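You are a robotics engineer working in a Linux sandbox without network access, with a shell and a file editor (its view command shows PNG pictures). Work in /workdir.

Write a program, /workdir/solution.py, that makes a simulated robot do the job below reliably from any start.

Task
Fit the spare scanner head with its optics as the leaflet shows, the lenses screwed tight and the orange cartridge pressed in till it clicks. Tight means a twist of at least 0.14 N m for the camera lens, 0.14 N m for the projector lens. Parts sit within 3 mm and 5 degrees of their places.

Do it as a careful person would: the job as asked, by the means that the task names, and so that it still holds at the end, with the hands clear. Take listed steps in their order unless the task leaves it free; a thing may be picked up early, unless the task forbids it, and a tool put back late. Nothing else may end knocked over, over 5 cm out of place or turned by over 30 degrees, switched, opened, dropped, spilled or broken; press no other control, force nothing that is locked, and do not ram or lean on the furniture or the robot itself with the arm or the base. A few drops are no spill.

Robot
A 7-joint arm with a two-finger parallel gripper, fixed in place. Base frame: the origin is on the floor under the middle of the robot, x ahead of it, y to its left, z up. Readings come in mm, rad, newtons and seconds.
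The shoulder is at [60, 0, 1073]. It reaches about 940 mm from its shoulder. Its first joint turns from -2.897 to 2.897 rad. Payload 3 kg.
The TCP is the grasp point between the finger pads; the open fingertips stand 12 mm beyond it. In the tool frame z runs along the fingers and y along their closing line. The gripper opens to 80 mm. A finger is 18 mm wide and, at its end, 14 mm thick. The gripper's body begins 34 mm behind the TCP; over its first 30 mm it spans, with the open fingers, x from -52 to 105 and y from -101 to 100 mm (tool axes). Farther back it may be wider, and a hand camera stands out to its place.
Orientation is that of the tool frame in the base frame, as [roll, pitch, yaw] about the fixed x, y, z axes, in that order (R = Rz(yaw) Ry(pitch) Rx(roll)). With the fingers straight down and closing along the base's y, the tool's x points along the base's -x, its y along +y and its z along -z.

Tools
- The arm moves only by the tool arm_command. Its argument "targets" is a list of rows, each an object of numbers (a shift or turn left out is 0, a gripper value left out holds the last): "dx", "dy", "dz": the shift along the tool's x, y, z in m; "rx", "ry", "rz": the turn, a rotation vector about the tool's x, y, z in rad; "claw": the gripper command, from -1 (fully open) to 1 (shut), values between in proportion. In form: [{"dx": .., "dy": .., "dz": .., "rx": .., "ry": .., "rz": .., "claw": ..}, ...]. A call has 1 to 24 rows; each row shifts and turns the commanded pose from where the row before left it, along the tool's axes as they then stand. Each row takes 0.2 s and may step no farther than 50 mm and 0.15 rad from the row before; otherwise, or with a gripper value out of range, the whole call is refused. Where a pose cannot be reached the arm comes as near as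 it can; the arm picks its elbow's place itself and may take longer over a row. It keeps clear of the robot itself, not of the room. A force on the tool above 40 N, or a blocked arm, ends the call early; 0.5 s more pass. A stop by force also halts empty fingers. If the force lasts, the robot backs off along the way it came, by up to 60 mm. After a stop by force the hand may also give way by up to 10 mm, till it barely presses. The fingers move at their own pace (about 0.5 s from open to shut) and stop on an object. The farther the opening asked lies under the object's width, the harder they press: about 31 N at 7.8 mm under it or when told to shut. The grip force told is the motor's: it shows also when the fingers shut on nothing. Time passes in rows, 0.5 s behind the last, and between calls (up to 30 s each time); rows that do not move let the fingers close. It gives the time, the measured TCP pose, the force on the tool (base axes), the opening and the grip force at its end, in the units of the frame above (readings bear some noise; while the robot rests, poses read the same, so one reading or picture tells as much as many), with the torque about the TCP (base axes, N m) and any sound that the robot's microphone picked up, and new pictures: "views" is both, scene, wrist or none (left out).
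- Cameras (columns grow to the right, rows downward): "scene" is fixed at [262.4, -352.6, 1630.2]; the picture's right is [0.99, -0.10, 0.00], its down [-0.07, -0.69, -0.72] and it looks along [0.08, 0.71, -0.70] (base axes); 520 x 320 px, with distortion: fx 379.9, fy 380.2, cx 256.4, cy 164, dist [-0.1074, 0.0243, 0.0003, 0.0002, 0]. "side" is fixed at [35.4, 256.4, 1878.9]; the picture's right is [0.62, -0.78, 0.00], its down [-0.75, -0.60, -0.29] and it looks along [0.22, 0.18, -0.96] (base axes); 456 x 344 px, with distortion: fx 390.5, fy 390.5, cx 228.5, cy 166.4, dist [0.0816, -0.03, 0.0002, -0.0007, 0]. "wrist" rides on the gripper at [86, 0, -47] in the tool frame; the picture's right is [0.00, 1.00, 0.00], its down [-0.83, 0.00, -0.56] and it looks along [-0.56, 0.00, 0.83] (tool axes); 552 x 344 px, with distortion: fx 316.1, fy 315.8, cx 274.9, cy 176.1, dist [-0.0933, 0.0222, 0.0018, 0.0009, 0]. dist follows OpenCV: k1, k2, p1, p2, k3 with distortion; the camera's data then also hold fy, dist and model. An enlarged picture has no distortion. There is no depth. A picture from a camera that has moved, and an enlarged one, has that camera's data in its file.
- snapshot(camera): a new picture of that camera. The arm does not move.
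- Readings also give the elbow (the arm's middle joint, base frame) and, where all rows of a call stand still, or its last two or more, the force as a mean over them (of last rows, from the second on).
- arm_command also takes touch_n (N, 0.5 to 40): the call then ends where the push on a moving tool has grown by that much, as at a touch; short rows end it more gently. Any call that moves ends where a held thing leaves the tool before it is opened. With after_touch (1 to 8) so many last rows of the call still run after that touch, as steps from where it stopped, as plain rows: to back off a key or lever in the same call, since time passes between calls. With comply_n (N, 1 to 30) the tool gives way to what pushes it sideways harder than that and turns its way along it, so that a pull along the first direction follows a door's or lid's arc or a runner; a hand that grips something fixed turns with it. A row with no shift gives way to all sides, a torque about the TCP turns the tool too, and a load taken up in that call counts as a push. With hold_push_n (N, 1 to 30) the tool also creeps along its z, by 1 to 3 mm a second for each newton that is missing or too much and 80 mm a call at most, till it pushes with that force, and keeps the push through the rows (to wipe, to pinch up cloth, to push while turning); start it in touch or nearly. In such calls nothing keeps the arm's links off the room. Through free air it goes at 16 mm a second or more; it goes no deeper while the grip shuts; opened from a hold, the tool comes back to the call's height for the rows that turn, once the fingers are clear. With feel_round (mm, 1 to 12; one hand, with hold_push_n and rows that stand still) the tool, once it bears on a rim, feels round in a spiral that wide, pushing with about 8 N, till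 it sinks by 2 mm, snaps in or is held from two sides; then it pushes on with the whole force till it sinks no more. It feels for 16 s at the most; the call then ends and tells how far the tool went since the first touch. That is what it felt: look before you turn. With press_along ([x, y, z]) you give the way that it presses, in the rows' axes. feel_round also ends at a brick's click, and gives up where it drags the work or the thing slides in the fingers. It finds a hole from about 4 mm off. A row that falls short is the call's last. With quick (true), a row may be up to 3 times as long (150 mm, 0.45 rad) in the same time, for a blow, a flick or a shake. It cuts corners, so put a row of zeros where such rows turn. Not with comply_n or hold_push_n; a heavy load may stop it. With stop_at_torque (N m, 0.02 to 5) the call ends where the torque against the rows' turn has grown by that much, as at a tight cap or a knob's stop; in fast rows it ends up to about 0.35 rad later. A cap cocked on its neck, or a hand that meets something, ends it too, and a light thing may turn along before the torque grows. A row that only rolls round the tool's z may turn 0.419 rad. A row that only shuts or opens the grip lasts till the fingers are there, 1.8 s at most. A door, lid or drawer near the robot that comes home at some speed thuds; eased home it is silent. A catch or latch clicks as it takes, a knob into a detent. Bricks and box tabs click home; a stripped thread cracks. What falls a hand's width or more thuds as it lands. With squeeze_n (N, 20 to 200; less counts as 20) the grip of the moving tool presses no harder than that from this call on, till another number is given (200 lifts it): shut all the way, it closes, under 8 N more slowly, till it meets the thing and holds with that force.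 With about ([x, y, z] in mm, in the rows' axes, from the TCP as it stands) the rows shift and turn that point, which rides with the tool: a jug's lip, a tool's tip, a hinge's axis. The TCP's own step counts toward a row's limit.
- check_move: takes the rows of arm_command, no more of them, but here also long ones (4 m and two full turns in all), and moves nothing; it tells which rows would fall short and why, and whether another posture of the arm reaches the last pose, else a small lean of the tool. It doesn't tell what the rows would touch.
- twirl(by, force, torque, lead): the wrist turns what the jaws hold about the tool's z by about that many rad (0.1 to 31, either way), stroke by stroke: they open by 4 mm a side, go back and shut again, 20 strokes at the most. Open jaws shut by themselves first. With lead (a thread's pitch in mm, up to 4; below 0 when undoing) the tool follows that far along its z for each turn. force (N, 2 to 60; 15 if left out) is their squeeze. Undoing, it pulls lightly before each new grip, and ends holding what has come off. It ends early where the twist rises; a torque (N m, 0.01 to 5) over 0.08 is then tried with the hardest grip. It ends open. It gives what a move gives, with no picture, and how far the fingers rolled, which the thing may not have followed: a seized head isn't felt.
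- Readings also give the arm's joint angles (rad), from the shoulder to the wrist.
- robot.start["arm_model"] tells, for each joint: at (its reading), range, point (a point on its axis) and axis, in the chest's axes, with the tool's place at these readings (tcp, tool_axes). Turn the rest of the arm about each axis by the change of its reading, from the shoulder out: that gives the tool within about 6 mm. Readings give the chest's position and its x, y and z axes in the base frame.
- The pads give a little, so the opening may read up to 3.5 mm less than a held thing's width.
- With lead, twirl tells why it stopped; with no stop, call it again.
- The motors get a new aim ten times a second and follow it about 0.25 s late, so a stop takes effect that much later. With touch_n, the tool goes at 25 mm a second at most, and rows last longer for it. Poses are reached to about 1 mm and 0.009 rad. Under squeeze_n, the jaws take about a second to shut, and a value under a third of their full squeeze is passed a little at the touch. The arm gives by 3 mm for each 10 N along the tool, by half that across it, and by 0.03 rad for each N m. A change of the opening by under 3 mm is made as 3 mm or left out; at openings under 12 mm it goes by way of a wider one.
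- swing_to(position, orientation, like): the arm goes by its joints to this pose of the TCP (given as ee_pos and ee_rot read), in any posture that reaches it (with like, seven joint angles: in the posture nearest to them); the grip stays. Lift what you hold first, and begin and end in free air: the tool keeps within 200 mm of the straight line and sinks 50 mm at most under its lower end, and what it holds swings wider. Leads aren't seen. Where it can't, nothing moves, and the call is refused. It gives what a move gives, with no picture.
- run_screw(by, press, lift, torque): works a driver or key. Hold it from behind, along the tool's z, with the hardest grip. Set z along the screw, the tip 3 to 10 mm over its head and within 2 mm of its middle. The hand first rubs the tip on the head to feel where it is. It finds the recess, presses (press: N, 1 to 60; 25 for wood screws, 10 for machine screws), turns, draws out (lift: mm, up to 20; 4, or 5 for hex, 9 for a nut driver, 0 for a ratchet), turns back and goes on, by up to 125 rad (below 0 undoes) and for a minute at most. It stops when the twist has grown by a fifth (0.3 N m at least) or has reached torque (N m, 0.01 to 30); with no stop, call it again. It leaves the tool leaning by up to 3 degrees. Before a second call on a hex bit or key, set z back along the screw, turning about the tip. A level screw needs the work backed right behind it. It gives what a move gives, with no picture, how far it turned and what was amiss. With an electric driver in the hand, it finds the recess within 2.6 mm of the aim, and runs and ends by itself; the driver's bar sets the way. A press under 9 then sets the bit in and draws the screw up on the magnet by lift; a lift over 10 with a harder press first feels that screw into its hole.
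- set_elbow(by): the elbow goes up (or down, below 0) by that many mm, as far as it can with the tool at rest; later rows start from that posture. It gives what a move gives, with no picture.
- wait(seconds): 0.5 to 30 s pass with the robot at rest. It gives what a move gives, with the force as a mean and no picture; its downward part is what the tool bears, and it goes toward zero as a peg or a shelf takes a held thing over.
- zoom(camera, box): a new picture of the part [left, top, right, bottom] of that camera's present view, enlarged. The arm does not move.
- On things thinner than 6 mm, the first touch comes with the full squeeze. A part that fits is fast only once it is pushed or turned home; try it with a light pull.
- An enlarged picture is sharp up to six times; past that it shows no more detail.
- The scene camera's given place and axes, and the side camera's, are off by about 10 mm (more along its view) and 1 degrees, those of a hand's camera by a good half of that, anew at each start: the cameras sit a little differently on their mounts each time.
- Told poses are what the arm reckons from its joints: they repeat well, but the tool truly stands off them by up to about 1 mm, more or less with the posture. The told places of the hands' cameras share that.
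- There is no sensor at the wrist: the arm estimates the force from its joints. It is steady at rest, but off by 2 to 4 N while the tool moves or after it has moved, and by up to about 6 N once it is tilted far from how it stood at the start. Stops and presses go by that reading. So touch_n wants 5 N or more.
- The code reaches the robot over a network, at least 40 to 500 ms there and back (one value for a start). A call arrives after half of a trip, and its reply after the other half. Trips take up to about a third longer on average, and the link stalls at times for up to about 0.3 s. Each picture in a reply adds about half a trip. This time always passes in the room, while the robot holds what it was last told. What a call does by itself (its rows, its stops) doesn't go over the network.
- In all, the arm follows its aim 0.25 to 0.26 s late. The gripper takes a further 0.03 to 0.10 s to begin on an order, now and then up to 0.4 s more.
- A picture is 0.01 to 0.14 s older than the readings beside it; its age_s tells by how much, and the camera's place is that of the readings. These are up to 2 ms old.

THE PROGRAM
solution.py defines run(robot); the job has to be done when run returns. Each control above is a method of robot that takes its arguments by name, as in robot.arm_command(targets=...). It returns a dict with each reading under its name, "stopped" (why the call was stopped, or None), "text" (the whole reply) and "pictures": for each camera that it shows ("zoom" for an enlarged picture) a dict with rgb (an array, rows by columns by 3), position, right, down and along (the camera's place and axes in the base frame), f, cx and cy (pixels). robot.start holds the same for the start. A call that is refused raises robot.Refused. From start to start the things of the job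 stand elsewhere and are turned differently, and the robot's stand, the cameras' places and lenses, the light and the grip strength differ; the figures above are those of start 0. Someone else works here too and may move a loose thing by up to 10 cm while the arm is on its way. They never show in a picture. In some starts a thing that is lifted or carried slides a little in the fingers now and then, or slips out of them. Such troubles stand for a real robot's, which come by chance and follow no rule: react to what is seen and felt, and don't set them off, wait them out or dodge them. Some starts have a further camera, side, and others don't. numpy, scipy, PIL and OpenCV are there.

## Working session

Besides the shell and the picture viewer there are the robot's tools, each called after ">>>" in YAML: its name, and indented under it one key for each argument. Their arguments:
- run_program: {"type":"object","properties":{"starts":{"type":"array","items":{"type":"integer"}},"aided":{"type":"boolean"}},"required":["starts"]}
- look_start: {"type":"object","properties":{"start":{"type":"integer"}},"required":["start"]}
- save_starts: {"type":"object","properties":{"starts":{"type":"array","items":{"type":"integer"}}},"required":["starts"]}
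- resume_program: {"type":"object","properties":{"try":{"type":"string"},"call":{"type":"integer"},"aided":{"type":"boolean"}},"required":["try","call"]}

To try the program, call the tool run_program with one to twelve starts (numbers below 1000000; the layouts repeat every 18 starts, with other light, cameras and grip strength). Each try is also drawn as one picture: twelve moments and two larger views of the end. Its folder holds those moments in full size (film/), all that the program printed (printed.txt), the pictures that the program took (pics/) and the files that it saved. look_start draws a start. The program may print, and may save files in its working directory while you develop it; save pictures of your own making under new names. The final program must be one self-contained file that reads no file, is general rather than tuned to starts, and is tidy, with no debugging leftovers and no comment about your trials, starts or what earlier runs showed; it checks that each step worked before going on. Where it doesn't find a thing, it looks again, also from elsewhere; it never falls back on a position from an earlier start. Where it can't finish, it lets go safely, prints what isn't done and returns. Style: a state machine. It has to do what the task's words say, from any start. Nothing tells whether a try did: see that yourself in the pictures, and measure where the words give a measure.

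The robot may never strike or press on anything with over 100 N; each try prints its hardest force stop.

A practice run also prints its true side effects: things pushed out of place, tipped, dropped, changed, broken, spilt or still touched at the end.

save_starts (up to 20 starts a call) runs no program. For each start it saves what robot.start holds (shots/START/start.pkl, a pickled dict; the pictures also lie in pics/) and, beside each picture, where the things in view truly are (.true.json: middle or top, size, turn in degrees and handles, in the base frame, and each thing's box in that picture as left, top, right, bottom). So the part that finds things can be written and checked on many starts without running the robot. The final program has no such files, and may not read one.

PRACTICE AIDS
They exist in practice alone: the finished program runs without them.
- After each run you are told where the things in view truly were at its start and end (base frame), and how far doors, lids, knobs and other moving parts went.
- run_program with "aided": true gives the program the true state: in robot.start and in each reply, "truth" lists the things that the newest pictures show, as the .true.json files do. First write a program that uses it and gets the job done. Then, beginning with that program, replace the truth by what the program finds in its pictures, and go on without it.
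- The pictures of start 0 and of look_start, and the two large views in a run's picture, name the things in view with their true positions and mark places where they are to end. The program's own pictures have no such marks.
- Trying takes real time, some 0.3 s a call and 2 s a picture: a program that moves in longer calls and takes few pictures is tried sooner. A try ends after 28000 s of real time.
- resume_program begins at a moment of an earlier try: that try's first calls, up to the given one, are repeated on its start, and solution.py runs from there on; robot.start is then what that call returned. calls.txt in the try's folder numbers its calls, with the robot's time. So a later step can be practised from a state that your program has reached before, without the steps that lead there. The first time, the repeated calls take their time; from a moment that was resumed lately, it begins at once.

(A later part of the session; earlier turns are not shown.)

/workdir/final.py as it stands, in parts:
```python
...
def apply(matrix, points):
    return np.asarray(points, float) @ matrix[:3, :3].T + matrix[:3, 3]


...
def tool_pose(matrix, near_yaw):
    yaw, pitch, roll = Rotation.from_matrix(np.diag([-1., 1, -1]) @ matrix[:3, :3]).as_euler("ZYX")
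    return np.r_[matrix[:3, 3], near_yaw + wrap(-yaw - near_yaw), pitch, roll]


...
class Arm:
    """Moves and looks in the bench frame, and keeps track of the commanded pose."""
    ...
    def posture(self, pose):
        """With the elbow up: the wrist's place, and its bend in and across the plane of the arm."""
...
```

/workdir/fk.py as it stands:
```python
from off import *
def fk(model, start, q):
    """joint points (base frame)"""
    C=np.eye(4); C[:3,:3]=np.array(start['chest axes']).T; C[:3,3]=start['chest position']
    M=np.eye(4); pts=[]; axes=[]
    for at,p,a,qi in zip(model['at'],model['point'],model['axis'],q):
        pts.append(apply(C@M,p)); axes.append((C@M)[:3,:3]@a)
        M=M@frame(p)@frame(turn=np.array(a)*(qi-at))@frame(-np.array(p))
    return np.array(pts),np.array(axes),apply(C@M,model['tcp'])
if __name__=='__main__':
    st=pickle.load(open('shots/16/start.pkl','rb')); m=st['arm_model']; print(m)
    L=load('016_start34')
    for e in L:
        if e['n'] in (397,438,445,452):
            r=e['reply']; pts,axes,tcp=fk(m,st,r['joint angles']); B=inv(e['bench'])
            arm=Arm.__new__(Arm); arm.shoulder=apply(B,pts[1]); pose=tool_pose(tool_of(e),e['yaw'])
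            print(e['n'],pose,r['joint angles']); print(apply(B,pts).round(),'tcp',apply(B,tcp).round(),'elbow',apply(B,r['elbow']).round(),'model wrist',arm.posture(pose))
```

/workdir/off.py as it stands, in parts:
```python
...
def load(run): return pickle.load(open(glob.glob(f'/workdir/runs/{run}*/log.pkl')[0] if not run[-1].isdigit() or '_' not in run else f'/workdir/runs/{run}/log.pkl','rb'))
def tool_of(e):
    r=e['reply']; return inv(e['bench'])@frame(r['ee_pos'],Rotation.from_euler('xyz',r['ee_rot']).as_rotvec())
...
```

```bash
cd /workdir && grep -n "== screw" -A48 runs/016_start20/trace.txt | head -75 | cut -c1-200; grep -n "== press" -B25 -A12 runs/016_start20/trace.txt | cut -c1-200
```

```text
238:== screw step 3 cpu 34
239-  #148 t252 n1 [0.4 115.2 101.8 | 1.195 0.002 0.001] F[0.4, -2.4, 0.4] Tz0.13 w48.0 q7 -0.80   
240-  #149 t253 n1 [-0.5 114.5 102.0 | 1.195 0.002 0.001] F[0.7, -2.4, 0.4] Tz0.13 w48.0 q7 -0.80   
241-  #150 t255 n1 [-0.1 114.4 102.1 | 1.195 0.002 0.001] F[0.9, -2.6, 0.4] Tz0.16 w36.9 q7 -0.80   
242-  #151 t257 n6 [0.0 115.7 101.8 | -1.206 0.002 0.002] F[-2.0, 3.3, 0.3] Tz0.04 w36.9 q7 1.37 {'stop_at_torque': 0.45}  
243-  #152 t258 n1 [0.1 115.6 101.8 | -1.208 0.002 0.002] F[-0.7, -2.1, 0.5] Tz0.15 w48.0 q7 1.38   
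244-  #153 t261 n7 [0.2 114.3 101.7 | 1.206 -0.000 0.001] F[-0.5, -0.4, 0.9] Tz-0.01 w48.0 q7 -0.79   
245-  #154 t262 n1 [0.3 114.5 100.8 | 1.203 0.000 -0.000] F[-0.3, -0.3, 0.3] Tz0.08 w48.0 q7 -0.78   
246-  #155 t264 n1 [0.0 114.6 101.0 | 1.203 0.000 -0.002] F[-0.3, -0.3, 0.3] Tz0.12 w37.2 q7 -0.78   
247-  #156 t266 n6 [-0.0 115.6 100.6 | -1.204 0.000 0.002] F[-2.2, 1.4, 0.3] Tz0.02 w37.2 q7 1.38 {'stop_at_torque': 0.45}  
248-  #157 t267 n1 [0.1 115.2 100.6 | -1.206 -0.000 0.002] F[0.4, -1.3, 0.2] Tz-0.1 w48.0 q7 1.38   
249-  #158 t270 n7 [0.3 114.9 101.5 | 1.213 0.000 -0.004] F[-0.2, -0.9, 2.5] Tz-0.06 w48.0 q7 -0.78   
250-  #159 t270 n1 [-0.0 114.5 100.1 | 1.202 0.000 -0.004] F[-0.1, -2.0, 2.8] Tz0.08 w48.0 q7 -0.78   
251-  #160 t272 n1 [-0.1 114.6 100.2 | 1.202 -0.005 -0.004] F[0.3, -1.2, 2.6] Tz0.12 w37.5 q7 -0.78   
252-  #161 t274 n6 [-0.0 115.2 99.8 | -1.209 -0.003 -0.000] F[0.5, 3.1, 2.2] Tz0.04 w37.5 q7 1.39 {'stop_at_torque': 0.45}  
253-  #162 t276 n1 [-0.0 115.2 99.8 | -1.213 -0.003 -0.001] F[-0.6, -1.7, 2.3] Tz0.02 w47.4 q7 1.40   
254-  #163 t278 n7 [-0.5 115.2 101.2 | 1.215 0.000 -0.004] F[-1.9, -1.2, 0.3] Tz-0.02 w47.4 q7 -0.78   
255-  #164 t279 n1 [-0.7 114.4 100.8 | 1.197 0.002 0.004] F[-1.3, -1.6, 0.3] Tz0.02 w47.4 q7 -0.76   
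256-  #165 t280 n1 [-0.2 114.3 100.8 | 1.197 0.002 0.004] F[-0.8, -1.2, 0.0] Tz-0.01 w37.5 q7 -0.76   
257-  #166 t282 n6 [-0.4 115.8 100.3 | -1.206 -0.002 0.002] F[-1.3, 2.6, -0.6] Tz0.02 w37.5 q7 1.39 {'stop_at_torque': 0.45}  
258-  #167 t284 n1 [-0.3 115.9 100.3 | -1.204 -0.002 0.002] F[0.3, -1.2, 0.3] Tz0.04 w48.3 q7 1.39   
259-  #168 t286 n7 [-0.5 115.0 100.9 | 1.211 0.005 0.004] F[0.0, -0.8, 1.8] Tz-0.03 w48.3 q7 -0.77   
260-  #169 t287 n1 [0.2 113.7 99.9 | 1.201 0.003 0.004] F[-0.1, -0.8, 1.2] Tz0.09 w48.3 q7 -0.76   
261-  #170 t289 n1 [-0.1 114.1 100.2 | 1.201 -0.002 -0.004] F[0.1, -0.9, 0.9] Tz0.13 w37.5 q7 -0.77   
262-  #171 t291 n6 [-0.2 115.7 99.8 | -1.208 0.000 -0.001] F[-2.5, 3.6, 3.0] Tz0.01 w37.5 q7 1.39 {'stop_at_torque': 0.45}  
263-  #172 t293 n1 [-0.2 115.6 99.8 | -1.208 -0.002 -0.001] F[0.0, -0.1, 2.8] Tz0.02 w48.3 q7 1.40   
264-  #173 t295 n7 [0.5 114.7 99.7 | 1.211 0.000 0.002] F[-0.9, -0.1, 0.3] Tz0.11 w48.3 q7 -0.77   
265-  #174 t296 n1 [0.5 114.4 99.7 | 1.200 -0.002 0.002] F[-0.8, 0.0, 0.2] Tz0.11 w48.3 q7 -0.76   
266-  #175 t298 n1 [0.0 114.6 99.7 | 1.203 -0.002 0.002] F[-0.8, 0.2, 0.3] Tz0.07 w37.2 q7 -0.76   
267-  #176 t300 n6 [-0.0 115.5 99.4 | -1.208 0.000 0.002] F[-3.0, 3.6, 1.2] Tz-0.05 w37.2 q7 1.40 {'stop_at_torque': 0.45}  
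268-  #177 t302 n1 [0.1 115.5 99.4 | -1.213 -0.000 0.004] F[-0.5, 0.3, 1.1] Tz0.0 w48.3 q7 1.40   
269-  #178 t304 n7 [-0.1 114.3 99.1 | 1.213 0.000 -0.006] F[0.5, -0.6, 0.1] Tz-0.01 w48.3 q7 -0.77   
270-  #179 t305 n1 [-0.0 114.3 99.7 | 1.204 -0.002 -0.006] F[0.5, -0.1, 0.1] Tz-0.04 w48.3 q7 -0.77   
271-  #180 t307 n1 [-0.2 114.4 99.7 | 1.204 -0.002 -0.006] F[-0.4, -0.5, 0.2] Tz0.01 w37.2 q7 -0.77   
272-  #181 t309 n6 [-0.1 115.6 99.4 | -1.202 0.000 -0.004] F[-3.8, 2.0, 1.1] Tz-0.03 w37.2 q7 1.40 {'stop_at_torque': 0.45}  
273-  #182 t311 n1 [-0.0 115.5 99.3 | -1.212 0.000 -0.002] F[-0.9, -2.1, 1.1] Tz0.06 w48.0 q7 1.41   
274-  #183 t314 n7 [0.7 114.4 99.3 | 1.206 -0.002 0.002] F[0.9, -0.2, 0.4] Tz0.18 w48.0 q7 -0.76   
275-  #184 t315 n1 [0.3 114.6 98.5 | 1.203 -0.002 0.002] F[0.6, -0.1, 0.9] Tz0.11 w48.0 q7 -0.76   
276-  #185 t316 n1 [-0.0 114.6 98.6 | 1.203 -0.002 0.001] F[-0.2, -0.3, 1.0] Tz0.15 w36.9 q7 -0.76   
277-  #186 t318 n4 [-0.3 115.2 98.4 | -0.203 0.000 0.004] F[-3.1, 0.3, 0.3] Tz-0.01 w36.9 q7 0.51 {'stop_at_torque': 0.45}  
278-  #187 t319 n1 [-0.2 114.1 98.4 | -0.194 -0.000 0.004] F[-0.2, 0.4, 0.7] Tz0.09 w48.0 q7 0.50   
279-  #188 t320 n4 [-0.5 115.1 99.5 | 1.208 0.000 -0.002] F[-0.9, -1.4, 0.6] Tz0.07 w48.0 q7 -0.77   
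280-  #189 t322 n1 [-0.6 114.9 98.2 | 1.197 0.000 -0.002] F[-0.4, -1.4, 0.6] Tz0.03 w48.0 q7 -0.76   
281-  #190 t323 n1 [0.1 114.5 98.5 | 1.199 0.000 -0.004] F[-0.6, -1.0, 0.4] Tz0.05 w37.5 q7 -0.76   
282-  #191 t326 n23 [-0.2 114.8 98.4 | 0.609 0.000 -0.002] F[-0.6, -0.1, 1.1] Tz0.0 w37.5 q7 -0.23 {'stop_at_torque': 0.4} row 7: the torque grew by the amount asked; the commanded pose i 
283-  #192 t328 n6 [-0.1 114.8 98.5 | 0.509 -0.002 -0.002] F[1.2, -0.8, 0.8] Tz0.42 w37.2 q7 -0.14   
284-  #193 t330 n1 [-0.1 114.8 98.5 | 0.492 -0.002 -0.002] F[0.6, -1.0, 0.4] Tz0.0 w48.3 q7 -0.12   
285-== next_step step 3 cpu 34
286-  #194 t331 n3 [-0.5 114.5 158.7 | 0.492 -0.002 -0.002] F[-1.2, -0.7, -0.4] Tz-0.02 w48.3 q7 -0.14   
--
316:== screw step 4 cpu 37
317-  #211 t360 n1 [0.0 25.0 102.1 | 1.195 -0.003 -0.002] F[0.6, -1.5, 0.6] Tz0.12 w48.3 q7 -0.90   
318-  #212 t360 n1 [-0.0 25.0 101.3 | 1.195 -0.003 -0.002] F[0.5, -1.8, 0.3] Tz0.26 w48.3 q7 -0.90   
319-  #213 t362 n1 [-0.0 25.0 101.5 | 1.195 -0.003 -0.002] F[0.4, -2.0, 0.4] Tz0.26 w37.2 q7 -0.90   
320-  #214 t364 n6 [-0.0 25.3 101.2 | -1.208 -0.003 -0.000] F[0.1, 2.5, 1.2] Tz0.08 w37.2 q7 1.27 {'stop_at_torque': 0.45}  
321-  #215 t365 n1 [-0.7 24.1 101.3 | -1.201 -0.005 0.000] F[-0.1, -1.0, 0.9] Tz-0.03 w48.3 q7 1.26   
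322-  #216 t367 n7 [-0.0 24.1 101.3 | 1.204 0.002 0.002] F[0.4, -0.7, 0.9] Tz0.1 w48.3 q7 -0.90   
323-  #217 t368 n1 [-0.0 25.7 101.4 | 1.202 0.002 0.002] F[0.3, -1.0, 1.3] Tz0.11 w48.3 q7 -0.90   
324-  #218 t370 n1 [0.3 25.5 101.4 | 1.202 0.002 -0.000] F[1.7, 1.7, 1.2] Tz0.01 w37.5 q7 -0.90   
325-  #219 t372 n6 [0.3 24.8 100.8 | -1.201 0.000 0.004] F[3.2, -2.0, 1.4] Tz0.03 w37.5 q7 1.27 {'stop_at_torque': 0.45}  
326-  #220 t373 n1 [-0.5 25.5 100.8 | -1.202 0.000 0.004] F[0.3, -1.6, 1.1] Tz0.06 w48.3 q7 1.27   
327-  #221 t376 n7 [-0.3 25.4 100.8 | 1.202 0.007 0.002] F[-1.2, -0.7, 0.7] Tz0.05 w48.3 q7 -0.89   
328-  #222 t377 n1 [-0.3 25.4 100.8 | 1.201 0.007 0.002] F[-1.1, -0.7, 0.3] Tz0.03 w48.3 q7 -0.89   
329-  #223 t378 n1 [0.0 25.5 101.1 | 1.201 -0.004 -0.002] F[-0.3, 2.0, 2.1] Tz-0.06 w37.5 q7 -0.90   
330-  #224 t380 n6 [0.3 24.8 100.8 | -1.206 0.002 0.002] F[-0.8, -1.6, -0.1] Tz-0.02 w37.5 q7 1.25 {'stop_at_torque': 0.45}  
331-  #225 t382 n1 [0.4 24.7 100.9 | -1.205 0.002 0.002] F[-0.8, -0.6, -0.7] Tz-0.08 w48.3 q7 1.25   
332-  #226 t384 n7 [-0.2 26.3 100.4 | 1.211 0.003 0.000] F[1.0, -0.4, 0.9] Tz0.1 w48.3 q7 -0.90   
333-  #227 t385 n1 [-0.3 24.8 100.5 | 1.201 0.002 0.000] F[1.2, -0.3, 1.0] Tz0.04 w48.3 q7 -0.89   
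334-  #228 t387 n1 [-0.1 24.9 100.4 | 1.201 0.004 0.000] F[1.4, -0.3, 0.9] Tz0.11 w37.5 q7 -0.89   
335-  #229 t389 n6 [-0.1 25.2 100.0 | -1.208 0.002 0.002] F[0.0, 3.3, 1.2] Tz0.13 w37.5 q7 1.26 {'stop_at_torque': 0.45}  
336-  #230 t390 n1 [0.1 24.3 100.1 | -1.203 0.002 0.002] F[0.1, -0.3, 1.7] Tz0.04 w48.3 q7 1.26   
337-  #231 t393 n7 [-0.2 24.7 99.9 | 1.206 0.003 -0.004] F[-0.7, -1.5, 1.9] Tz-0.02 w48.3 q7 -0.89   
338-  #232 t394 n1 [0.1 24.7 100.4 | 1.200 -0.005 0.003] F[-0.8, -1.7, 1.5] Tz-0.1 w48.3 q7 -0.89   
339-  #233 t395 n1 [-0.1 24.8 100.2 | 1.200 -0.005 0.001] F[-1.2, -2.1, 1.5] Tz-0.11 w37.2 q7 -0.89   
340-  #234 t398 n6 [-0.1 25.2 99.9 | -1.203 0.002 0.002] F[-2.4, -1.2, -0.3] Tz-0.09 w37.2 q7 1.26 {'stop_at_torque': 0.45}  
667-  #448 t744 n12 [-0.5 -403.7 132.9 | -0.002 0.003 0.002] F[0.6, -0.7, 2.5] Tz0.07 w39.6 q7 -0.62   
668-== sight step 10 cpu 52
669-  #449 t745 n1 [-0.7 -403.8 132.5 | 0.001 0.005 0.004] F[0.8, -0.8, 2.5] Tz0.13 w39.6 q7 -0.62 {'views': 'wrist'}  
670-      truth drying cartridge [   0.2 -401.8   19.6] 0 
671-   track True 1.0 [0.75 2.15 0.  ]
672-  #450 t747 n2 [-0.0 -401.8 74.6 | 0.001 -0.003 -0.002] F[0.1, -1.2, 2.6] Tz0.16 w39.6 q7 -0.62   
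673-  #451 t748 n1 [-0.5 -401.2 74.1 | 0.001 -0.002 -0.002] F[0.2, -1.0, 1.6] Tz0.1 w39.6 q7 -0.62 {'views': 'wrist'}  
674-      truth drying cartridge [   0.2 -401.8   19.6] 0 
675-   track True 1.0 [ 0.08 -0.03  0.  ]
676-   target cartridge [  -0.23 -401.4    19.  ] [0. 0. 1.] fit [  -0.23 -401.4    38.      0.      0.      0.  ] 24 16
677-== take step 10 cpu 52
678-  #452 t751 n10 [0.2 -401.0 37.7 | 0.001 -0.002 -0.002] F[0.0, -0.7, 2.7] Tz0.26 w39.6 q7 -0.62 {'touch_n': 8}  
679-  #453 t753 n1 [0.2 -400.9 37.7 | 0.001 -0.002 -0.002] F[0.2, -0.7, 2.7] Tz0.25 w22.8 q7 -0.62   
680-  #454 t754 n2 [-0.5 -401.0 77.0 | 0.001 -0.002 -0.004] F[-0.2, -1.1, 0.2] Tz0.09 w22.8 q7 -0.62   
681-   held [ 0.4   0.   18.75] [-0.  0. -1.]
682-== bring step 10 cpu 52
683-  #455 check every row is in reach
684-  #456 t755 n1 [-0.4 -400.9 120.3 | 0.003 -0.002 -0.002] F[1.5, -1.1, -0.3] Tz0.11 w22.8 q7 -0.61   
685-  #457 t758 n7 [0.1 -129.3 120.9 | 0.799 0.005 -0.008] F[0.7, -0.3, 0.9] Tz0.07 w22.8 q7 -0.96   
686-  #458 t759 n1 [0.1 -129.3 120.7 | 0.800 0.005 0.000] F[0.6, 0.2, 1.3] Tz0.08 w22.8 q7 -0.96 {'views': 'wrist'}  
687-      truth drying cartridge [   0.2 -130.2  102.6] 1 in tool [ 0.48 -0.67 18.15]
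688-   goal [   0.28 -129.71   92.75    0.8    -0.      0.  ]
689-== insert step 10 cpu 52
690-  #459 t762 n9 [0.5 -129.3 94.2 | 0.800 0.005 0.000] F[0.0, -0.6, 1.2] Tz0.12 w22.8 q7 -0.96 {'touch_n': 8} row 9: the force on the tool changed by as much as was asked; th 
691-  #460 t763 n1 [0.6 -129.4 94.2 | 0.800 0.005 0.000] F[0.1, -0.6, 0.9] Tz0.13 w33.6 q7 -0.96   
692:== press step 10 cpu 52
693-  #461 t764 n2 [-0.5 -130.2 120.0 | 0.800 -0.003 -0.000] F[-0.7, 0.3, 1.4] Tz-0.15 w33.6 q7 -0.96   
694-  #462 t765 n1 [-0.2 -130.2 120.1 | 0.800 -0.003 -0.000] F[-0.7, 0.3, 1.4] Tz-0.15 w0.0 q7 -0.96   
695-  #463 t767 n6 [-0.0 -130.5 106.6 | 0.800 -0.003 -0.000] F[-0.5, -0.7, 2.3] Tz0.15 w0.0 q7 -0.96 {'touch_n': 8} row 6: the force on the tool changed by as much as was asked; th 
696-  #464 t770 n10 [0.6 -130.5 106.3 | 0.800 -0.003 0.002] F[-5.7, -6.1, 23.5] Tz0.22 w0.0 q7 -0.96 {'hold_push_n': 24}  
697-  #465 t773 n10 [-0.0 -130.7 105.4 | 0.798 -0.003 0.002] F[-10.6, -9.3, 30.1] Tz0.18 w0.0 q7 -0.96 {'hold_push_n': 30}  ['heard: snap']
698-== next_step step 10 cpu 52
699-  #466 t775 n3 [-0.3 -131.2 149.6 | 0.800 -0.003 -0.000] F[0.6, -1.9, -0.9] Tz-0.01 w0.0 q7 -0.95   
700-== park step 11 cpu 52
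701-  #467 check every row is in reach
702-  #468 t776 n3 [-0.9 -131.2 249.1 | 0.800 -0.003 -0.000] F[-2.2, -0.7, 0.2] Tz0.03 w0.0 q7 -0.94   
703-  #469 t778 n6 [-110.3 0.5 253.3 | -0.007 -0.002 -0.005] F[0.1, -0.8, 1.5] Tz-0.06 w0.0 q7 0.10   
704-  #470 t780 n1 [-110.1 -0.1 252.9 | -0.002 0.002 -0.007] F[0.0, -0.8, 1.5] Tz-0.11 w0.0 q7 0.09 {'views': 'wrist'}  
```

```bash
cd /workdir && cat slides.py; python3 slides.py $(cd runs; ls -d 014* 015* 016*) 2>&1 | tail -30; grep -h "feel_round" runs/01[456]*/trace.txt | cut -c1-260
```

```text
from off import *
for run in sys.argv[1:]:
    L=load(run); out=[]
    for e in L:
        if e['held'] and e['state'] not in ('take',):
            T=tool_of(e); k=KINDS[e['held'][0]]; exp=T@e['held'][1]
            tr=[(apply(inv(e['bench']),t['centre']),t) for t in e['reply'].get('truth',[]) if k.name.split()[0] in t['name']]
            if not tr: continue
            c,t=min(tr,key=lambda x:norm(x[0]-exp[:3,3])); d=(c-exp[:3,3])@T[:3,:3]; dt=t['tilt']-np.degrees(np.arccos(exp[2,2]))
            if norm(d)>2.2 or abs(dt)>3: out.append(f"#{e['n']} {e['state']} {k.name[:4]} d{d.round(1)} dtilt{dt:.0f}")
    print(run,*out,sep=' | ')
014_start0
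014_start3
014_start4 | #339 bring hood d[1.1 1.1 1.6] dtilt-0 | #390 set_down cart d[ 2.4 -0.9  0.3] dtilt-1 | #412 set_down cart d[ 2.9 -1.2  0. ] dtilt-1 | #434 set_down cart d[ 3.  -1.7 -0.2] dtilt1 | #466 set_down cart d[ 2.6 -1.2 -0.6] dtilt-0 | #488 set_down cart d[ 3.6 -1.5 -0.4] dtilt1 | #510 set_down cart d[ 3.4 -1.2 -0.3] dtilt-0 | #532 set_down cart d[ 2.8 -1.4 -0.8] dtilt1 | #554 set_down cart d[ 2.3 -0.7 -0.6] dtilt2
014_start7
015_start1 | #444 set_down cart d[-3.2  0.4  3.4] dtilt-0
015_start10 | #86 bring filt d[-0.4 -1.2  1.3] dtilt8 | #310 bring hood d[ 0.5 -0.5 -1.3] dtilt4
015_start11
015_start14 | #110 bring filt d[1.1 0.2 1. ] dtilt179 | #433 set_down cart d[ 0.7 -0.5 -1.5] dtilt8
015_start15 | #412 set_down cart d[ 1.  -0.8 -1.4] dtilt8 | #429 set_down cart d[-3.1 -0.7  3.1] dtilt-0
015_start16 | #382 set_down cart d[ 0.9 -6.2 -0.2] dtilt2 | #442 set_down cart d[-2.4  0.8  3. ] dtilt-0
015_start17 | #431 set_down cart d[ 2.3 -1.  -1.5] dtilt-0 | #448 set_down cart d[-2.  -0.9  2. ] dtilt-0
015_start2 | #477 set_down cart d[ 2.2 -0.9 -3. ] dtilt1
015_start5
015_start6 | #389 set_down hood d[-2.   1.3  1.4] dtilt5 | #424 set_down cart d[ 1.5  0.1 -2.2] dtilt-0
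016_start20 | #442 set_down cart d[ 2.3 -1.1 -1.3] dtilt1
016_start23 | #120 set_down filt d[ 8.4  0.2 -6.8] dtilt-0 | #286 bring came d[-0.1  0.4  6.8] dtilt1 | #299 set_down came d[-0.2  0.1 13. ] dtilt1 | #306 set_down came d[-0.7  0.3 12.8] dtilt-0 | #313 set_down came d[ 0.  -0.2 12.5] dtilt-0 | #320 set_down came d[-0.6 -0.3 12.3] dtilt-0 | #327 set_down came d[ 0.   0.3 12.5] dtilt-0 | #334 set_down came d[-0.1  0.5 12.3] dtilt1 | #340 set_down came d[-0.4 -0.6 11.8] dtilt-0
016_start26
016_start27
016_start29
016_start30
016_start31
016_start32
016_start34 | #397 set_down cart d[ 1.7 -6.8  0.2] dtilt2
016_start36 | #137 bring came d[-0.5  0.7  5.5] dtilt1
016_start39
016_start40 | #237 bring came d[-0.6 -0.5  4.9] dtilt-0 | #250 set_down came d[-0.4 -0.4  5.4] dtilt1
  #66 t93 n3 [0.4 25.1 76.2 | 0.000 -0.007 0.000] F[1.2, 0.4, 1.5] Tz-0.07 w24.0 q7 0.43 {'hold_push_n': 12, 'feel_round': 3} row 3: it sank and bears again, or is held from two sides; the c ['the tool went since the first touch: [-0.1, -0.6, -6.2]']
  #263 t393 n3 [0.1 -64.1 101.6 | 1.188 0.003 0.001] F[4.2, -6.2, 9.2] Tz-0.04 w37.1 q7 -0.64 {'hold_push_n': 12, 'feel_round': 3}  ['the tool went since the first touch: [-0.6, -0.3, -0.3]']
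  #340 t515 n3 [-1.2 69.9 82.3 | 1.576 0.000 0.008] F[1.7, -0.7, 3.0] Tz-0.14 w11.5 q7 -0.81 {'hold_push_n': 12, 'feel_round': 3} row 3: it sank and bears again, or is held from two sides; the c ['the tool went since the first touch: [-0.3, -1.2, -0.1]']
  #464 t683 n3 [0.1 -130.1 94.2 | 0.801 -0.002 -0.004] F[0.4, -0.9, 3.5] Tz-0.18 w23.0 q7 -0.97 {'hold_push_n': 12, 'feel_round': 3} row 3: it sank and bears again, or is held from two sides; the c ['the tool went since the first touch: [-0.2, -0.1, -8.4]']
  #47 t81 n3 [0.5 114.8 76.3 | -0.002 -0.005 0.000] F[0.4, 0.4, 0.7] Tz0.02 w24.1 q7 -0.09 {'hold_push_n': 12, 'feel_round': 3} row 3: it sank and bears again, or is held from two sides; the c ['the tool went since the first touch: [-1.0, -0.3, -6.1]']
  #105 t185 n3 [-0.8 -65.1 75.8 | 0.017 -0.014 0.004] F[0.3, 1.3, 0.5] Tz-0.01 w24.1 q7 -0.56 {'hold_push_n': 12, 'feel_round': 3} row 3: it sank and bears again, or is held from two sides; the c ['the tool went since the first touch: [-1.0, 0.3, 0.0]']
  #64 t105 n3 [-0.3 24.7 77.1 | 0.006 -0.009 0.001] F[-1.4, 0.8, 1.3] Tz0.02 w24.0 q7 0.42 {'hold_push_n': 12, 'feel_round': 3} row 3: it sank and bears again, or is held from two sides; the c ['the tool went since the first touch: [0.0, -0.9, -0.2]']
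  #97 t161 n3 [0.2 -65.1 76.2 | 0.002 -0.012 0.002] F[0.1, 0.2, 1.4] Tz0.08 w24.0 q7 0.31 {'hold_push_n': 12, 'feel_round': 3} row 3: it sank and bears again, or is held from two sides; the c ['the tool went since the first touch: [0.2, 0.2, -6.1]']
  #592 t878 n3 [-0.3 -130.5 94.6 | 0.806 -0.004 -0.001] F[0.3, -0.4, 0.8] Tz0.0 w22.7 q7 -0.68 {'hold_push_n': 12, 'feel_round': 3} row 3: it sank and bears again, or is held from two sides; the c ['the tool went since the first touch: [0.3, -0.6, -8.5]']
  #66 t96 n3 [-0.5 24.1 76.4 | 0.007 -0.009 -0.007] F[-0.3, 1.3, -0.4] Tz0.11 w24.2 q7 0.12 {'hold_push_n': 12, 'feel_round': 3} row 3: it sank and bears again, or is held from two sides; the c ['the tool went since the first touch: [0.5, -0.8, 0.2]']
  #419 t598 n3 [-1.0 -130.3 94.2 | 0.800 -0.002 0.004] F[-0.6, 1.8, 1.3] Tz-0.11 w23.0 q7 -1.13 {'hold_push_n': 12, 'feel_round': 3} row 3: it sank and bears again, or is held from two sides; the c ['the tool went since the first touch: [-0.4, -1.0, -9.0]']
  #463 t625 n3 [-2.0 -130.3 94.7 | 0.809 -0.010 0.022] F[-0.3, 1.6, 2.5] Tz0.04 w22.8 q7 -1.70 {'hold_push_n': 12, 'feel_round': 3} row 3: it sank and bears again, or is held from two sides; the c ['the tool went since the first touch: [-1.9, -0.1, 0.5]']
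  #88 t138 n3 [-0.2 -65.0 77.9 | -0.002 -0.007 -0.009] F[-1.0, -2.1, -0.7] Tz-0.07 w23.8 q7 -0.05 {'hold_push_n': 12, 'feel_round': 3} row 3: it sank and bears again, or is held from two sides; the c ['the tool went since the first touch: [-0.1, -0.2, -6.0]']
  #48 t85 n3 [-0.1 115.3 76.6 | 0.006 -0.002 0.002] F[-1.7, 0.9, 0.6] Tz-0.05 w24.1 q7 -0.02 {'hold_push_n': 12, 'feel_round': 3} row 3: it sank and bears again, or is held from two sides; the c ['the tool went since the first touch: [-0.9, 0.3, -6.2]']
  #70 t120 n3 [0.5 24.5 77.2 | 0.001 -0.005 0.002] F[-1.3, 1.5, 0.2] Tz-0.1 w24.1 q7 -0.24 {'hold_push_n': 12, 'feel_round': 3} row 3: it sank and bears again, or is held from two sides; the c ['the tool went since the first touch: [-0.2, 0.0, -6.0]']
  #92 t161 n3 [-0.7 -65.2 77.7 | 0.013 -0.019 0.002] F[-0.3, -1.2, -0.7] Tz0.01 w24.1 q7 -0.48 {'hold_push_n': 12, 'feel_round': 3} row 3: it sank and bears again, or is held from two sides; the c ['the tool went since the first touch: [-1.2, 0.5, 0.5]']
  #66 t119 n3 [0.9 24.9 77.2 | 0.003 -0.010 -0.013] F[-0.6, 2.5, 0.7] Tz0.03 w24.0 q7 0.08 {'hold_push_n': 12, 'feel_round': 3} row 3: it sank and bears again, or is held from two sides; the c ['the tool went since the first touch: [-0.6, 0.3, 0.1]']
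  #130 t187 n3 [0.1 -64.7 76.6 | -0.000 -0.005 -0.002] F[2.3, 0.7, -0.6] Tz0.01 w24.0 q7 -0.10 {'hold_push_n': 12, 'feel_round': 3} row 3: it sank and bears again, or is held from two sides; the c ['the tool went since the first touch: [-0.5, 0.0, -6.3]']
  #48 t80 n3 [0.5 114.8 76.6 | 0.005 -0.007 -0.002] F[1.0, 1.8, 1.0] Tz-0.02 w24.0 q7 0.42 {'hold_push_n': 12, 'feel_round': 3} row 3: it sank and bears again, or is held from two sides; the c ['the tool went since the first touch: [-0.4, -0.6, -6.2]']
  #496 t723 n3 [0.5 -130.0 94.6 | 0.805 -0.001 0.002] F[0.2, 1.5, -0.6] Tz-0.09 w23.0 q7 -0.89 {'hold_push_n': 12, 'feel_round': 3} row 3: it sank and bears again, or is held from two sides; the c ['the tool went since the first touch: [0.3, -0.2, -8.4]']
  #67 t102 n3 [-0.3 25.1 76.3 | 0.006 -0.007 0.002] F[-1.2, -1.4, 3.1] Tz0.16 w24.1 q7 0.09 {'hold_push_n': 12, 'feel_round': 3} row 3: it sank and bears again, or is held from two sides; the c ['the tool went since the first touch: [-0.4, -0.3, -6.0]']
  #443 t624 n3 [-3.2 -132.1 94.7 | 0.802 -0.009 0.013] F[1.0, 2.5, 2.9] Tz0.11 w23.0 q7 -0.91 {'hold_push_n': 12, 'feel_round': 3} row 3: it sank and bears again, or is held from two sides; the c ['the tool went since the first touch: [-1.0, -4.3, 0.5]']
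  #138 t225 n3 [-0.2 -65.6 77.5 | 0.016 -0.012 -0.013] F[-0.8, -0.3, -1.7] Tz-0.11 w24.2 q7 -0.05 {'hold_push_n': 12, 'feel_round': 3} row 3: it sank and bears again, or is held from two sides; the c ['the tool went since the first touch: [-0.2, -1.3, 0.3]']
  #288 t459 n3 [-0.1 -65.7 108.1 | 1.225 0.007 0.001] F[-1.5, -4.7, 2.1] Tz-0.17 w36.9 q7 -1.16 {'hold_push_n': 12, 'feel_round': 3} row 3: it sank and bears again, or is held from two sides; the c ['the tool went since the first touch: [0.0, 0.1, -0.2]']
  #290 t478 n3 [-0.2 -65.8 107.9 | 1.151 0.002 -0.002] F[-3.5, -5.8, 5.1] Tz-0.14 w36.9 q7 -1.10 {'hold_push_n': 12, 'feel_round': 3}  ['the tool went since the first touch: [0.0, 0.0, -0.2]']
  #292 t496 n3 [-0.1 -65.8 107.8 | 1.251 0.000 -0.002] F[-5.6, -6.8, 9.4] Tz-0.13 w36.9 q7 -1.19 {'hold_push_n': 12, 'feel_round': 3}  ['the tool went since the first touch: [0.1, 0.0, -0.1]']
  #294 t503 n3 [-0.2 -65.8 107.8 | 1.204 0.002 -0.000] F[-0.9, -1.3, 1.3] Tz-0.09 w36.9 q7 -1.15 {'hold_push_n': 12, 'feel_round': 3} row 3: it sank and bears again, or is held from two sides; the c ['the tool went since the first touch: [0.0, 0.0, 0.0]']
  #115 t171 n3 [-0.4 -65.1 76.6 | 0.007 0.000 -0.004] F[-1.3, 0.7, 2.3] Tz0.2 w23.8 q7 -0.07 {'hold_push_n': 12, 'feel_round': 3} row 3: it sank and bears again, or is held from two sides; the c ['the tool went since the first touch: [-0.2, -0.6, -6.2]']
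  #68 t113 n3 [-0.6 24.9 77.2 | 0.011 -0.007 -0.002] F[-1.4, 2.8, 0.5] Tz-0.06 w24.1 q7 0.12 {'hold_push_n': 12, 'feel_round': 3} row 3: it sank and bears again, or is held from two sides; the c ['the tool went since the first touch: [-0.5, -0.8, 0.0]']
  #92 t150 n3 [-0.2 -64.6 76.8 | 0.007 -0.005 0.000] F[-1.7, -0.2, 2.0] Tz0.06 w24.1 q7 -0.03 {'hold_push_n': 12, 'feel_round': 3} row 3: it sank and bears again, or is held from two sides; the c ['the tool went since the first touch: [-0.6, -0.1, -6.2]']
  #416 t659 n3 [-1.3 -129.9 94.9 | 0.809 -0.007 0.021] F[1.4, -0.2, -1.1] Tz0.05 w22.7 q7 -1.20 {'hold_push_n': 12, 'feel_round': 3} row 3: it sank and bears again, or is held from two sides; the c ['the tool went since the first touch: [-1.2, -0.9, 0.3]']
  #47 t91 n3 [-1.1 114.8 76.8 | 0.011 -0.017 0.001] F[0.1, 0.1, 0.0] Tz-0.09 w24.1 q7 0.20 {'hold_push_n': 12, 'feel_round': 3} row 3: it sank and bears again, or is held from two sides; the c ['the tool went since the first touch: [-1.0, -1.2, -0.1]']
  #87 t159 n3 [-1.5 25.1 76.8 | 0.002 -0.007 -0.001] F[0.6, 1.1, 1.2] Tz-0.13 w24.1 q7 0.05 {'hold_push_n': 12, 'feel_round': 3} row 3: it sank and bears again, or is held from two sides; the c ['the tool went since the first touch: [-0.8, -0.8, -6.3]']
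  #111 t198 n3 [-0.2 -64.9 76.2 | 0.002 -0.002 0.004] F[0.7, 1.2, -0.1] Tz-0.02 w24.1 q7 -0.12 {'hold_push_n': 12, 'feel_round': 3} row 3: it sank and bears again, or is held from two sides; the c ['the tool went since the first touch: [-0.5, 0.0, -6.2]']
  #69 t112 n3 [-0.0 24.3 76.8 | 0.006 0.000 -0.013] F[0.8, 0.6, 1.8] Tz0.04 w24.1 q7 0.07 {'hold_push_n': 12, 'feel_round': 3} row 3: it sank and bears again, or is held from two sides; the c ['the tool went since the first touch: [0.2, -0.8, 0.1]']
  #109 t169 n3 [-0.3 -65.0 76.7 | 0.001 -0.009 0.002] F[1.2, 0.5, 0.9] Tz0.16 w24.1 q7 -0.07 {'hold_push_n': 12, 'feel_round': 3} row 3: it sank and bears again, or is held from two sides; the c ['the tool went since the first touch: [-0.6, -0.7, -6.3]']
  #139 t228 n3 [-1.3 114.6 107.3 | 1.191 -0.007 -0.000] F[3.0, 0.5, 1.0] Tz0.1 w36.9 q7 -0.76 {'hold_push_n': 12, 'feel_round': 3} row 3: it sank and bears again, or is held from two sides; the c ['the tool went since the first touch: [-1.0, -0.7, 0.0]']
  #141 t246 n3 [-4.4 114.4 107.0 | 1.202 -0.014 -0.002] F[-3.3, -2.0, 5.3] Tz0.06 w36.9 q7 -0.77 {'hold_push_n': 12, 'feel_round': 3}  ['the tool went since the first touch: [-2.2, -2.4, 0.0]']
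  #143 t254 n3 [-4.5 114.5 107.0 | 1.213 -0.009 0.001] F[0.7, 0.9, 0.5] Tz0.06 w36.9 q7 -0.77 {'hold_push_n': 12, 'feel_round': 3} row 3: it sank and bears again, or is held from two sides; the c ['the tool went since the first touch: [0.0, -0.1, 0.0]']
  #145 t266 n3 [-4.5 114.5 106.9 | 1.180 -0.011 -0.002] F[1.4, 0.5, 0.9] Tz0.06 w36.9 q7 -0.73 {'hold_push_n': 12, 'feel_round': 3} row 3: it sank and bears again, or is held from two sides; the c ['the tool went since the first touch: [0.0, 0.0, 0.0]']
  #47 t73 n3 [-0.3 115.0 76.8 | 0.009 -0.009 0.004] F[0.2, 0.4, 1.7] Tz0.14 w24.1 q7 0.01 {'hold_push_n': 12, 'feel_round': 3} row 3: it sank and bears again, or is held from two sides; the c ['the tool went since the first touch: [-1.1, -0.2, 0.0]']
  #67 t100 n3 [-0.2 25.1 76.9 | 0.008 -0.012 -0.002] F[-1.0, -0.3, 2.3] Tz-0.05 w24.1 q7 0.34 {'hold_push_n': 12, 'feel_round': 3} row 3: it sank and bears again, or is held from two sides; the c ['the tool went since the first touch: [-0.6, -1.0, 0.0]']
  #239 t352 n3 [0.0 -64.4 106.9 | 1.200 0.002 0.001] F[-1.1, 2.6, 0.4] Tz-0.13 w36.7 q7 -0.92 {'hold_push_n': 12, 'feel_round': 3} row 3: it sank and bears again, or is held from two sides; the c ['the tool went since the first touch: [0.0, 0.0, 0.0]']
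  #241 t359 n3 [0.1 -64.5 106.9 | 1.200 0.002 -0.002] F[-3.6, 0.2, 1.1] Tz-0.11 w36.7 q7 -0.92 {'hold_push_n': 12, 'feel_round': 3} row 3: it sank and bears again, or is held from two sides; the c ['the tool went since the first touch: [0.0, 0.0, 0.0]']
  #243 t365 n3 [0.0 -64.4 106.9 | 1.202 0.002 0.001] F[-2.8, 1.7, 0.4] Tz-0.15 w36.7 q7 -0.92 {'hold_push_n': 12, 'feel_round': 3} row 3: it sank and bears again, or is held from two sides; the c ['the tool went since the first touch: [0.0, 0.0, 0.0]']
  #245 t371 n3 [0.0 -64.4 106.9 | 1.202 0.002 -0.002] F[-2.3, 2.2, 0.4] Tz-0.08 w36.7 q7 -0.92 {'hold_push_n': 12, 'feel_round': 3} row 3: it sank and bears again, or is held from two sides; the c ['the tool went since the first touch: [0.0, 0.0, 0.0]']
  #277 t428 n3 [-3.8 -64.8 101.6 | 1.197 0.005 -0.002] F[-2.0, -0.5, 0.9] Tz0.0 w37.0 q7 -0.75 {'hold_push_n': 12, 'feel_round': 3} row 3: it sank and bears again, or is held from two sides; the c ['the tool went since the first touch: [-3.6, -2.2, -4.6]']
  #380 t580 n3 [-1.5 -19.1 80.7 | 1.554 -0.031 0.026] F[-1.2, -0.1, -1.2] Tz-0.1 w11.5 q7 -1.07 {'hold_push_n': 12, 'feel_round': 3} row 3: it sank and bears again, or is held from two sides; the c ['the tool went since the first touch: [-0.2, 0.7, -31.4]']
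  #442 t668 n3 [-1.1 -64.8 110.8 | -0.005 -0.009 0.021] F[-1.2, 0.2, 0.8] Tz0.01 w52.4 q7 0.19 {'hold_push_n': 12, 'feel_round': 3} row 3: it sank and bears again, or is held from two sides; the c ['the tool went since the first touch: [-2.1, -1.0, -17.9]']
  #540 t804 n3 [-4.4 -129.0 94.8 | 0.807 0.004 -0.007] F[-1.0, 0.2, -0.8] Tz-0.01 w22.4 q7 -1.24 {'hold_push_n': 12, 'feel_round': 3} row 3: it sank and bears again, or is held from two sides; the c ['the tool went since the first touch: [-4.6, -2.6, -10.7]']
```

```bash
cd /workdir && cat > t12.py <<'E'
from fk import *
st=pickle.load(open('shots/16/start.pkl','rb')); m=st['arm_model']
for run in sys.argv[1:]:
    L=load(run); out=[]
    for e in L:
        r=e['reply']
        if 'joint angles' not in r: continue
        s={'chest axes':r['chest axes'],'chest position':r['chest position']}
        pts,axes,tcp=fk(m,s,r['joint angles']); B=inv(e['bench'])
        S,E,W=pts[1],pts[3],pts[5]; u=(W-S)/norm(W-S); v=(E-S)-u*((E-S)@u); up=np.array([0,0,1.])-u*u[2]
        sw=np.arctan2(np.cross(up,v)@u,up@v)
        arm=Arm.__new__(Arm); arm.shoulder=apply(B,pts[1]); pose=tool_pose(tool_of(e),e['yaw']); w,bend,ac=arm.posture(pose)
        out.append((e['n'],sw,ac,bend,apply(B,W)-w,axes[5][2],e['state']))
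    big=[o for o in out if abs(o[1])>.6 or abs(o[5])>.5]
    print(run,'median sw',np.round(np.median([o[1] for o in out]),2),'max',np.round(max(abs(o[1]) for o in out),2))
    for o in big[:8]: print('    ',o[0],o[6],'sw %.2f across %.2f bend %.2f'%o[1:4],o[4].round(),'axis6 z %.2f'%o[5])
E
python3 t12.py $(cd runs; ls -d 015* 016*) 2>&1 | cut -c1-150
```

```text
015_start1 median sw -0.03 max 1.15
     370 sight sw -0.38 across 0.63 bend 0.64 [8. 1. 6.] axis6 z 0.55
     372 sight sw -0.40 across 0.62 bend 0.55 [8. 1. 5.] axis6 z 0.55
     375 take sw -0.39 across 0.61 bend 0.51 [7. 1. 6.] axis6 z 0.55
     444 set_down sw -1.15 across -0.82 bend 0.86 [-23.  54. -53.] axis6 z -0.84
     451 sight sw -0.66 across -0.00 bend 0.52 [47. 34. -0.] axis6 z -0.00
     453 sight sw -0.67 across -0.00 bend 0.38 [54. 35.  0.] axis6 z -0.00
     456 take sw -0.67 across 0.00 bend 0.29 [59. 36.  0.] axis6 z 0.00
     461 bring sw -0.60 across -0.00 bend 0.60 [27. 42.  0.] axis6 z -0.00
015_start10 median sw 0.14 max 0.4
     383 set_down sw 0.33 across 0.77 bend 1.48 [-8. -1. -6.] axis6 z 0.63
015_start11 median sw 0.03 max 0.13
015_start14 median sw 0.16 max 0.82
     76 sight sw 0.21 across -0.38 bend 0.00 [19. -0. 20.] axis6 z -0.72
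     78 sight sw 0.25 across -0.36 bend 0.08 [13. -2. 14.] axis6 z -0.73
     81 take sw 0.31 across -0.36 bend 0.19 [ 5. -2.  5.] axis6 z -0.73
     433 set_down sw 0.82 across 0.07 bend 0.86 [ -6. -52.  -8.] axis6 z 0.21
     440 sight sw 0.60 across 0.37 bend 0.47 [-40. -52. -26.] axis6 z 0.35
015_start15 median sw -0.04 max 0.77
     384 sight sw -0.67 across 0.00 bend 0.70 [38. 26. -0.] axis6 z 0.00
     386 sight sw -0.66 across 0.00 bend 0.59 [42. 28. -0.] axis6 z 0.00
     389 take sw -0.68 across 0.00 bend 0.53 [43. 27.  0.] axis6 z 0.00
     421 sight sw -0.71 across -0.14 bend 0.11 [ 79.  70. -13.] axis6 z 0.11
     424 take sw -0.77 across -0.18 bend 0.13 [ 76.  77. -21.] axis6 z 0.06
015_start16 median sw -0.02 max 0.96
     372 sight sw -0.35 across 0.78 bend 1.23 [6. 0. 5.] axis6 z 0.57
     374 sight sw -0.32 across 0.79 bend 1.09 [ 5. -1.  4.] axis6 z 0.56
     377 take sw -0.33 across 0.80 bend 1.00 [ 5. -0.  4.] axis6 z 0.56
     404 set_down sw -0.96 across -0.86 bend 0.73 [-12.  33. -33.] axis6 z -0.81
     432 sight sw -0.83 across -0.30 bend 0.38 [ 48.  70. -28.] axis6 z -0.17
     434 sight sw -0.86 across -0.30 bend 0.35 [ 49.  72. -30.] axis6 z -0.18
     437 take sw -0.85 across -0.29 bend 0.32 [ 50.  75. -30.] axis6 z -0.17
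015_start17 median sw -0.01 max 0.65
     99 sight sw -0.02 across -0.77 bend 0.46 [1. 1. 2.] axis6 z -0.66
     101 sight sw -0.04 across -0.75 bend 0.40 [ 2. -0.  1.] axis6 z -0.67
     104 take sw -0.05 across -0.74 bend 0.38 [2. 0. 1.] axis6 z -0.68
     448 set_down sw -0.65 across -0.78 bend 1.06 [-18.  26. -18.] axis6 z -0.63
015_start2 median sw 0.14 max 0.42
     56 sight sw 0.25 across -0.64 bend 0.77 [ 6. -2.  4.] axis6 z -0.55
     58 sight sw 0.24 across -0.63 bend 0.69 [ 6. -2.  4.] axis6 z -0.55
     61 take sw 0.23 across -0.63 bend 0.64 [ 5. -1.  5.] axis6 z -0.56
     477 set_down sw -0.38 across -0.86 bend 0.86 [-3.  5. -5.] axis6 z -0.73
015_start5 median sw -0.02 max 0.31
015_start6 median sw 0.17 max 0.63
     154 sight sw 0.18 across 0.65 bend 0.40 [-2. -1. -2.] axis6 z 0.70
     381 sight sw 0.61 across 0.32 bend 0.35 [-23. -30. -22.] axis6 z 0.38
     384 take sw 0.63 across 0.31 bend 0.40 [-17. -25. -16.] axis6 z 0.39
     424 set_down sw -0.18 across -0.86 bend 0.80 [ 0.  2. -0.] axis6 z -0.70
016_start20 median sw 0.03 max 0.53
     56 sight sw 0.10 across -0.64 bend 0.89 [ 3. -1.  3.] axis6 z -0.56
     58 sight sw 0.09 across -0.64 bend 0.80 [ 2. -1.  2.] axis6 z -0.56
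     442 set_down sw -0.53 across -0.86 bend 0.87 [ -5.   7. -10.] axis6 z -0.76
016_start23 median sw 0.15 max 0.31
016_start26 median sw 0.19 max 0.45
016_start27 median sw -0.0 max 0.0
016_start29 median sw -0.01 max 0.17
     253 sight sw 0.09 across -0.79 bend 0.90 [1. 1. 2.] axis6 z -0.71
     255 sight sw 0.07 across -0.79 bend 0.79 [1. 0. 1.] axis6 z -0.71
016_start30 median sw 0.05 max 0.24
016_start31 median sw 0.03 max 0.76
     379 sight sw -0.01 across 0.63 bend 0.78 [2. 1. 1.] axis6 z 0.62
     381 sight sw 0.01 across 0.62 bend 0.72 [1. 0. 1.] axis6 z 0.62
     388 set_down sw 0.03 across 0.59 bend 0.33 [ 0. -0. -0.] axis6 z 0.56
     426 set_down sw -0.76 across -0.86 bend 0.30 [-17.  16. -17.] axis6 z -0.70
016_start32 median sw 0.0 max 0.25
     79 sight sw -0.04 across -0.38 bend 0.00 [18. -1. 19.] axis6 z -0.72
     81 sight sw 0.00 across -0.36 bend 0.08 [11. -2. 12.] axis6 z -0.73
     89 set_down sw -0.00 across -0.71 bend 1.10 [ 1. -1.  1.] axis6 z -0.57
016_start34 median sw 0.0 max 1.26
     388 sight sw -0.54 across 0.78 bend 1.23 [8. 0. 5.] axis6 z 0.56
     390 sight sw -0.51 across 0.79 bend 1.09 [ 6. -0.  5.] axis6 z 0.55
     438 set_down sw -1.26 across -0.86 bend 0.46 [-10.  50. -62.] axis6 z -0.86
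     445 set_down sw -1.23 across -0.86 bend 0.52 [-13.  52. -60.] axis6 z -0.86
     452 set_down sw -1.20 across -0.86 bend 0.60 [-16.  52. -58.] axis6 z -0.86
     459 set_down sw -1.19 across -0.86 bend 0.68 [-19.  53. -57.] axis6 z -0.86
     466 set_down sw -1.17 across -0.85 bend 0.69 [-23.  57. -57.] axis6 z -0.85
016_start36 median sw 0.0 max 0.45
016_start39 median sw -0.08 max 0.94
     81 sight sw -0.08 across -0.62 bend 0.42 [-2.  0. -1.] axis6 z -0.54
     83 sight sw -0.12 across -0.61 bend 0.33 [-3.  0. -2.] axis6 z -0.53
     398 survey sw -0.66 across -0.01 bend 1.06 [15. 42. -2.] axis6 z -0.08
     402 survey sw -0.85 across 0.08 bend 1.04 [-11.  48.   1.] axis6 z -0.01
     406 survey sw -0.84 across -0.00 bend 0.85 [-21.  48.  -0.] axis6 z -0.00
     410 survey sw -0.94 across 0.00 bend 0.79 [-5. 59.  0.] axis6 z 0.00
     414 survey sw -0.81 across 0.05 bend 1.00 [ 4. 51. -1.] axis6 z -0.07
     435 survey sw -0.62 across -0.01 bend 1.06 [13. 40. -2.] axis6 z -0.08
016_start40 median sw 0.03 max 0.87
     522 set_down sw -0.87 across -0.84 bend 0.64 [-38.  29. -29.] axis6 z -0.71
```

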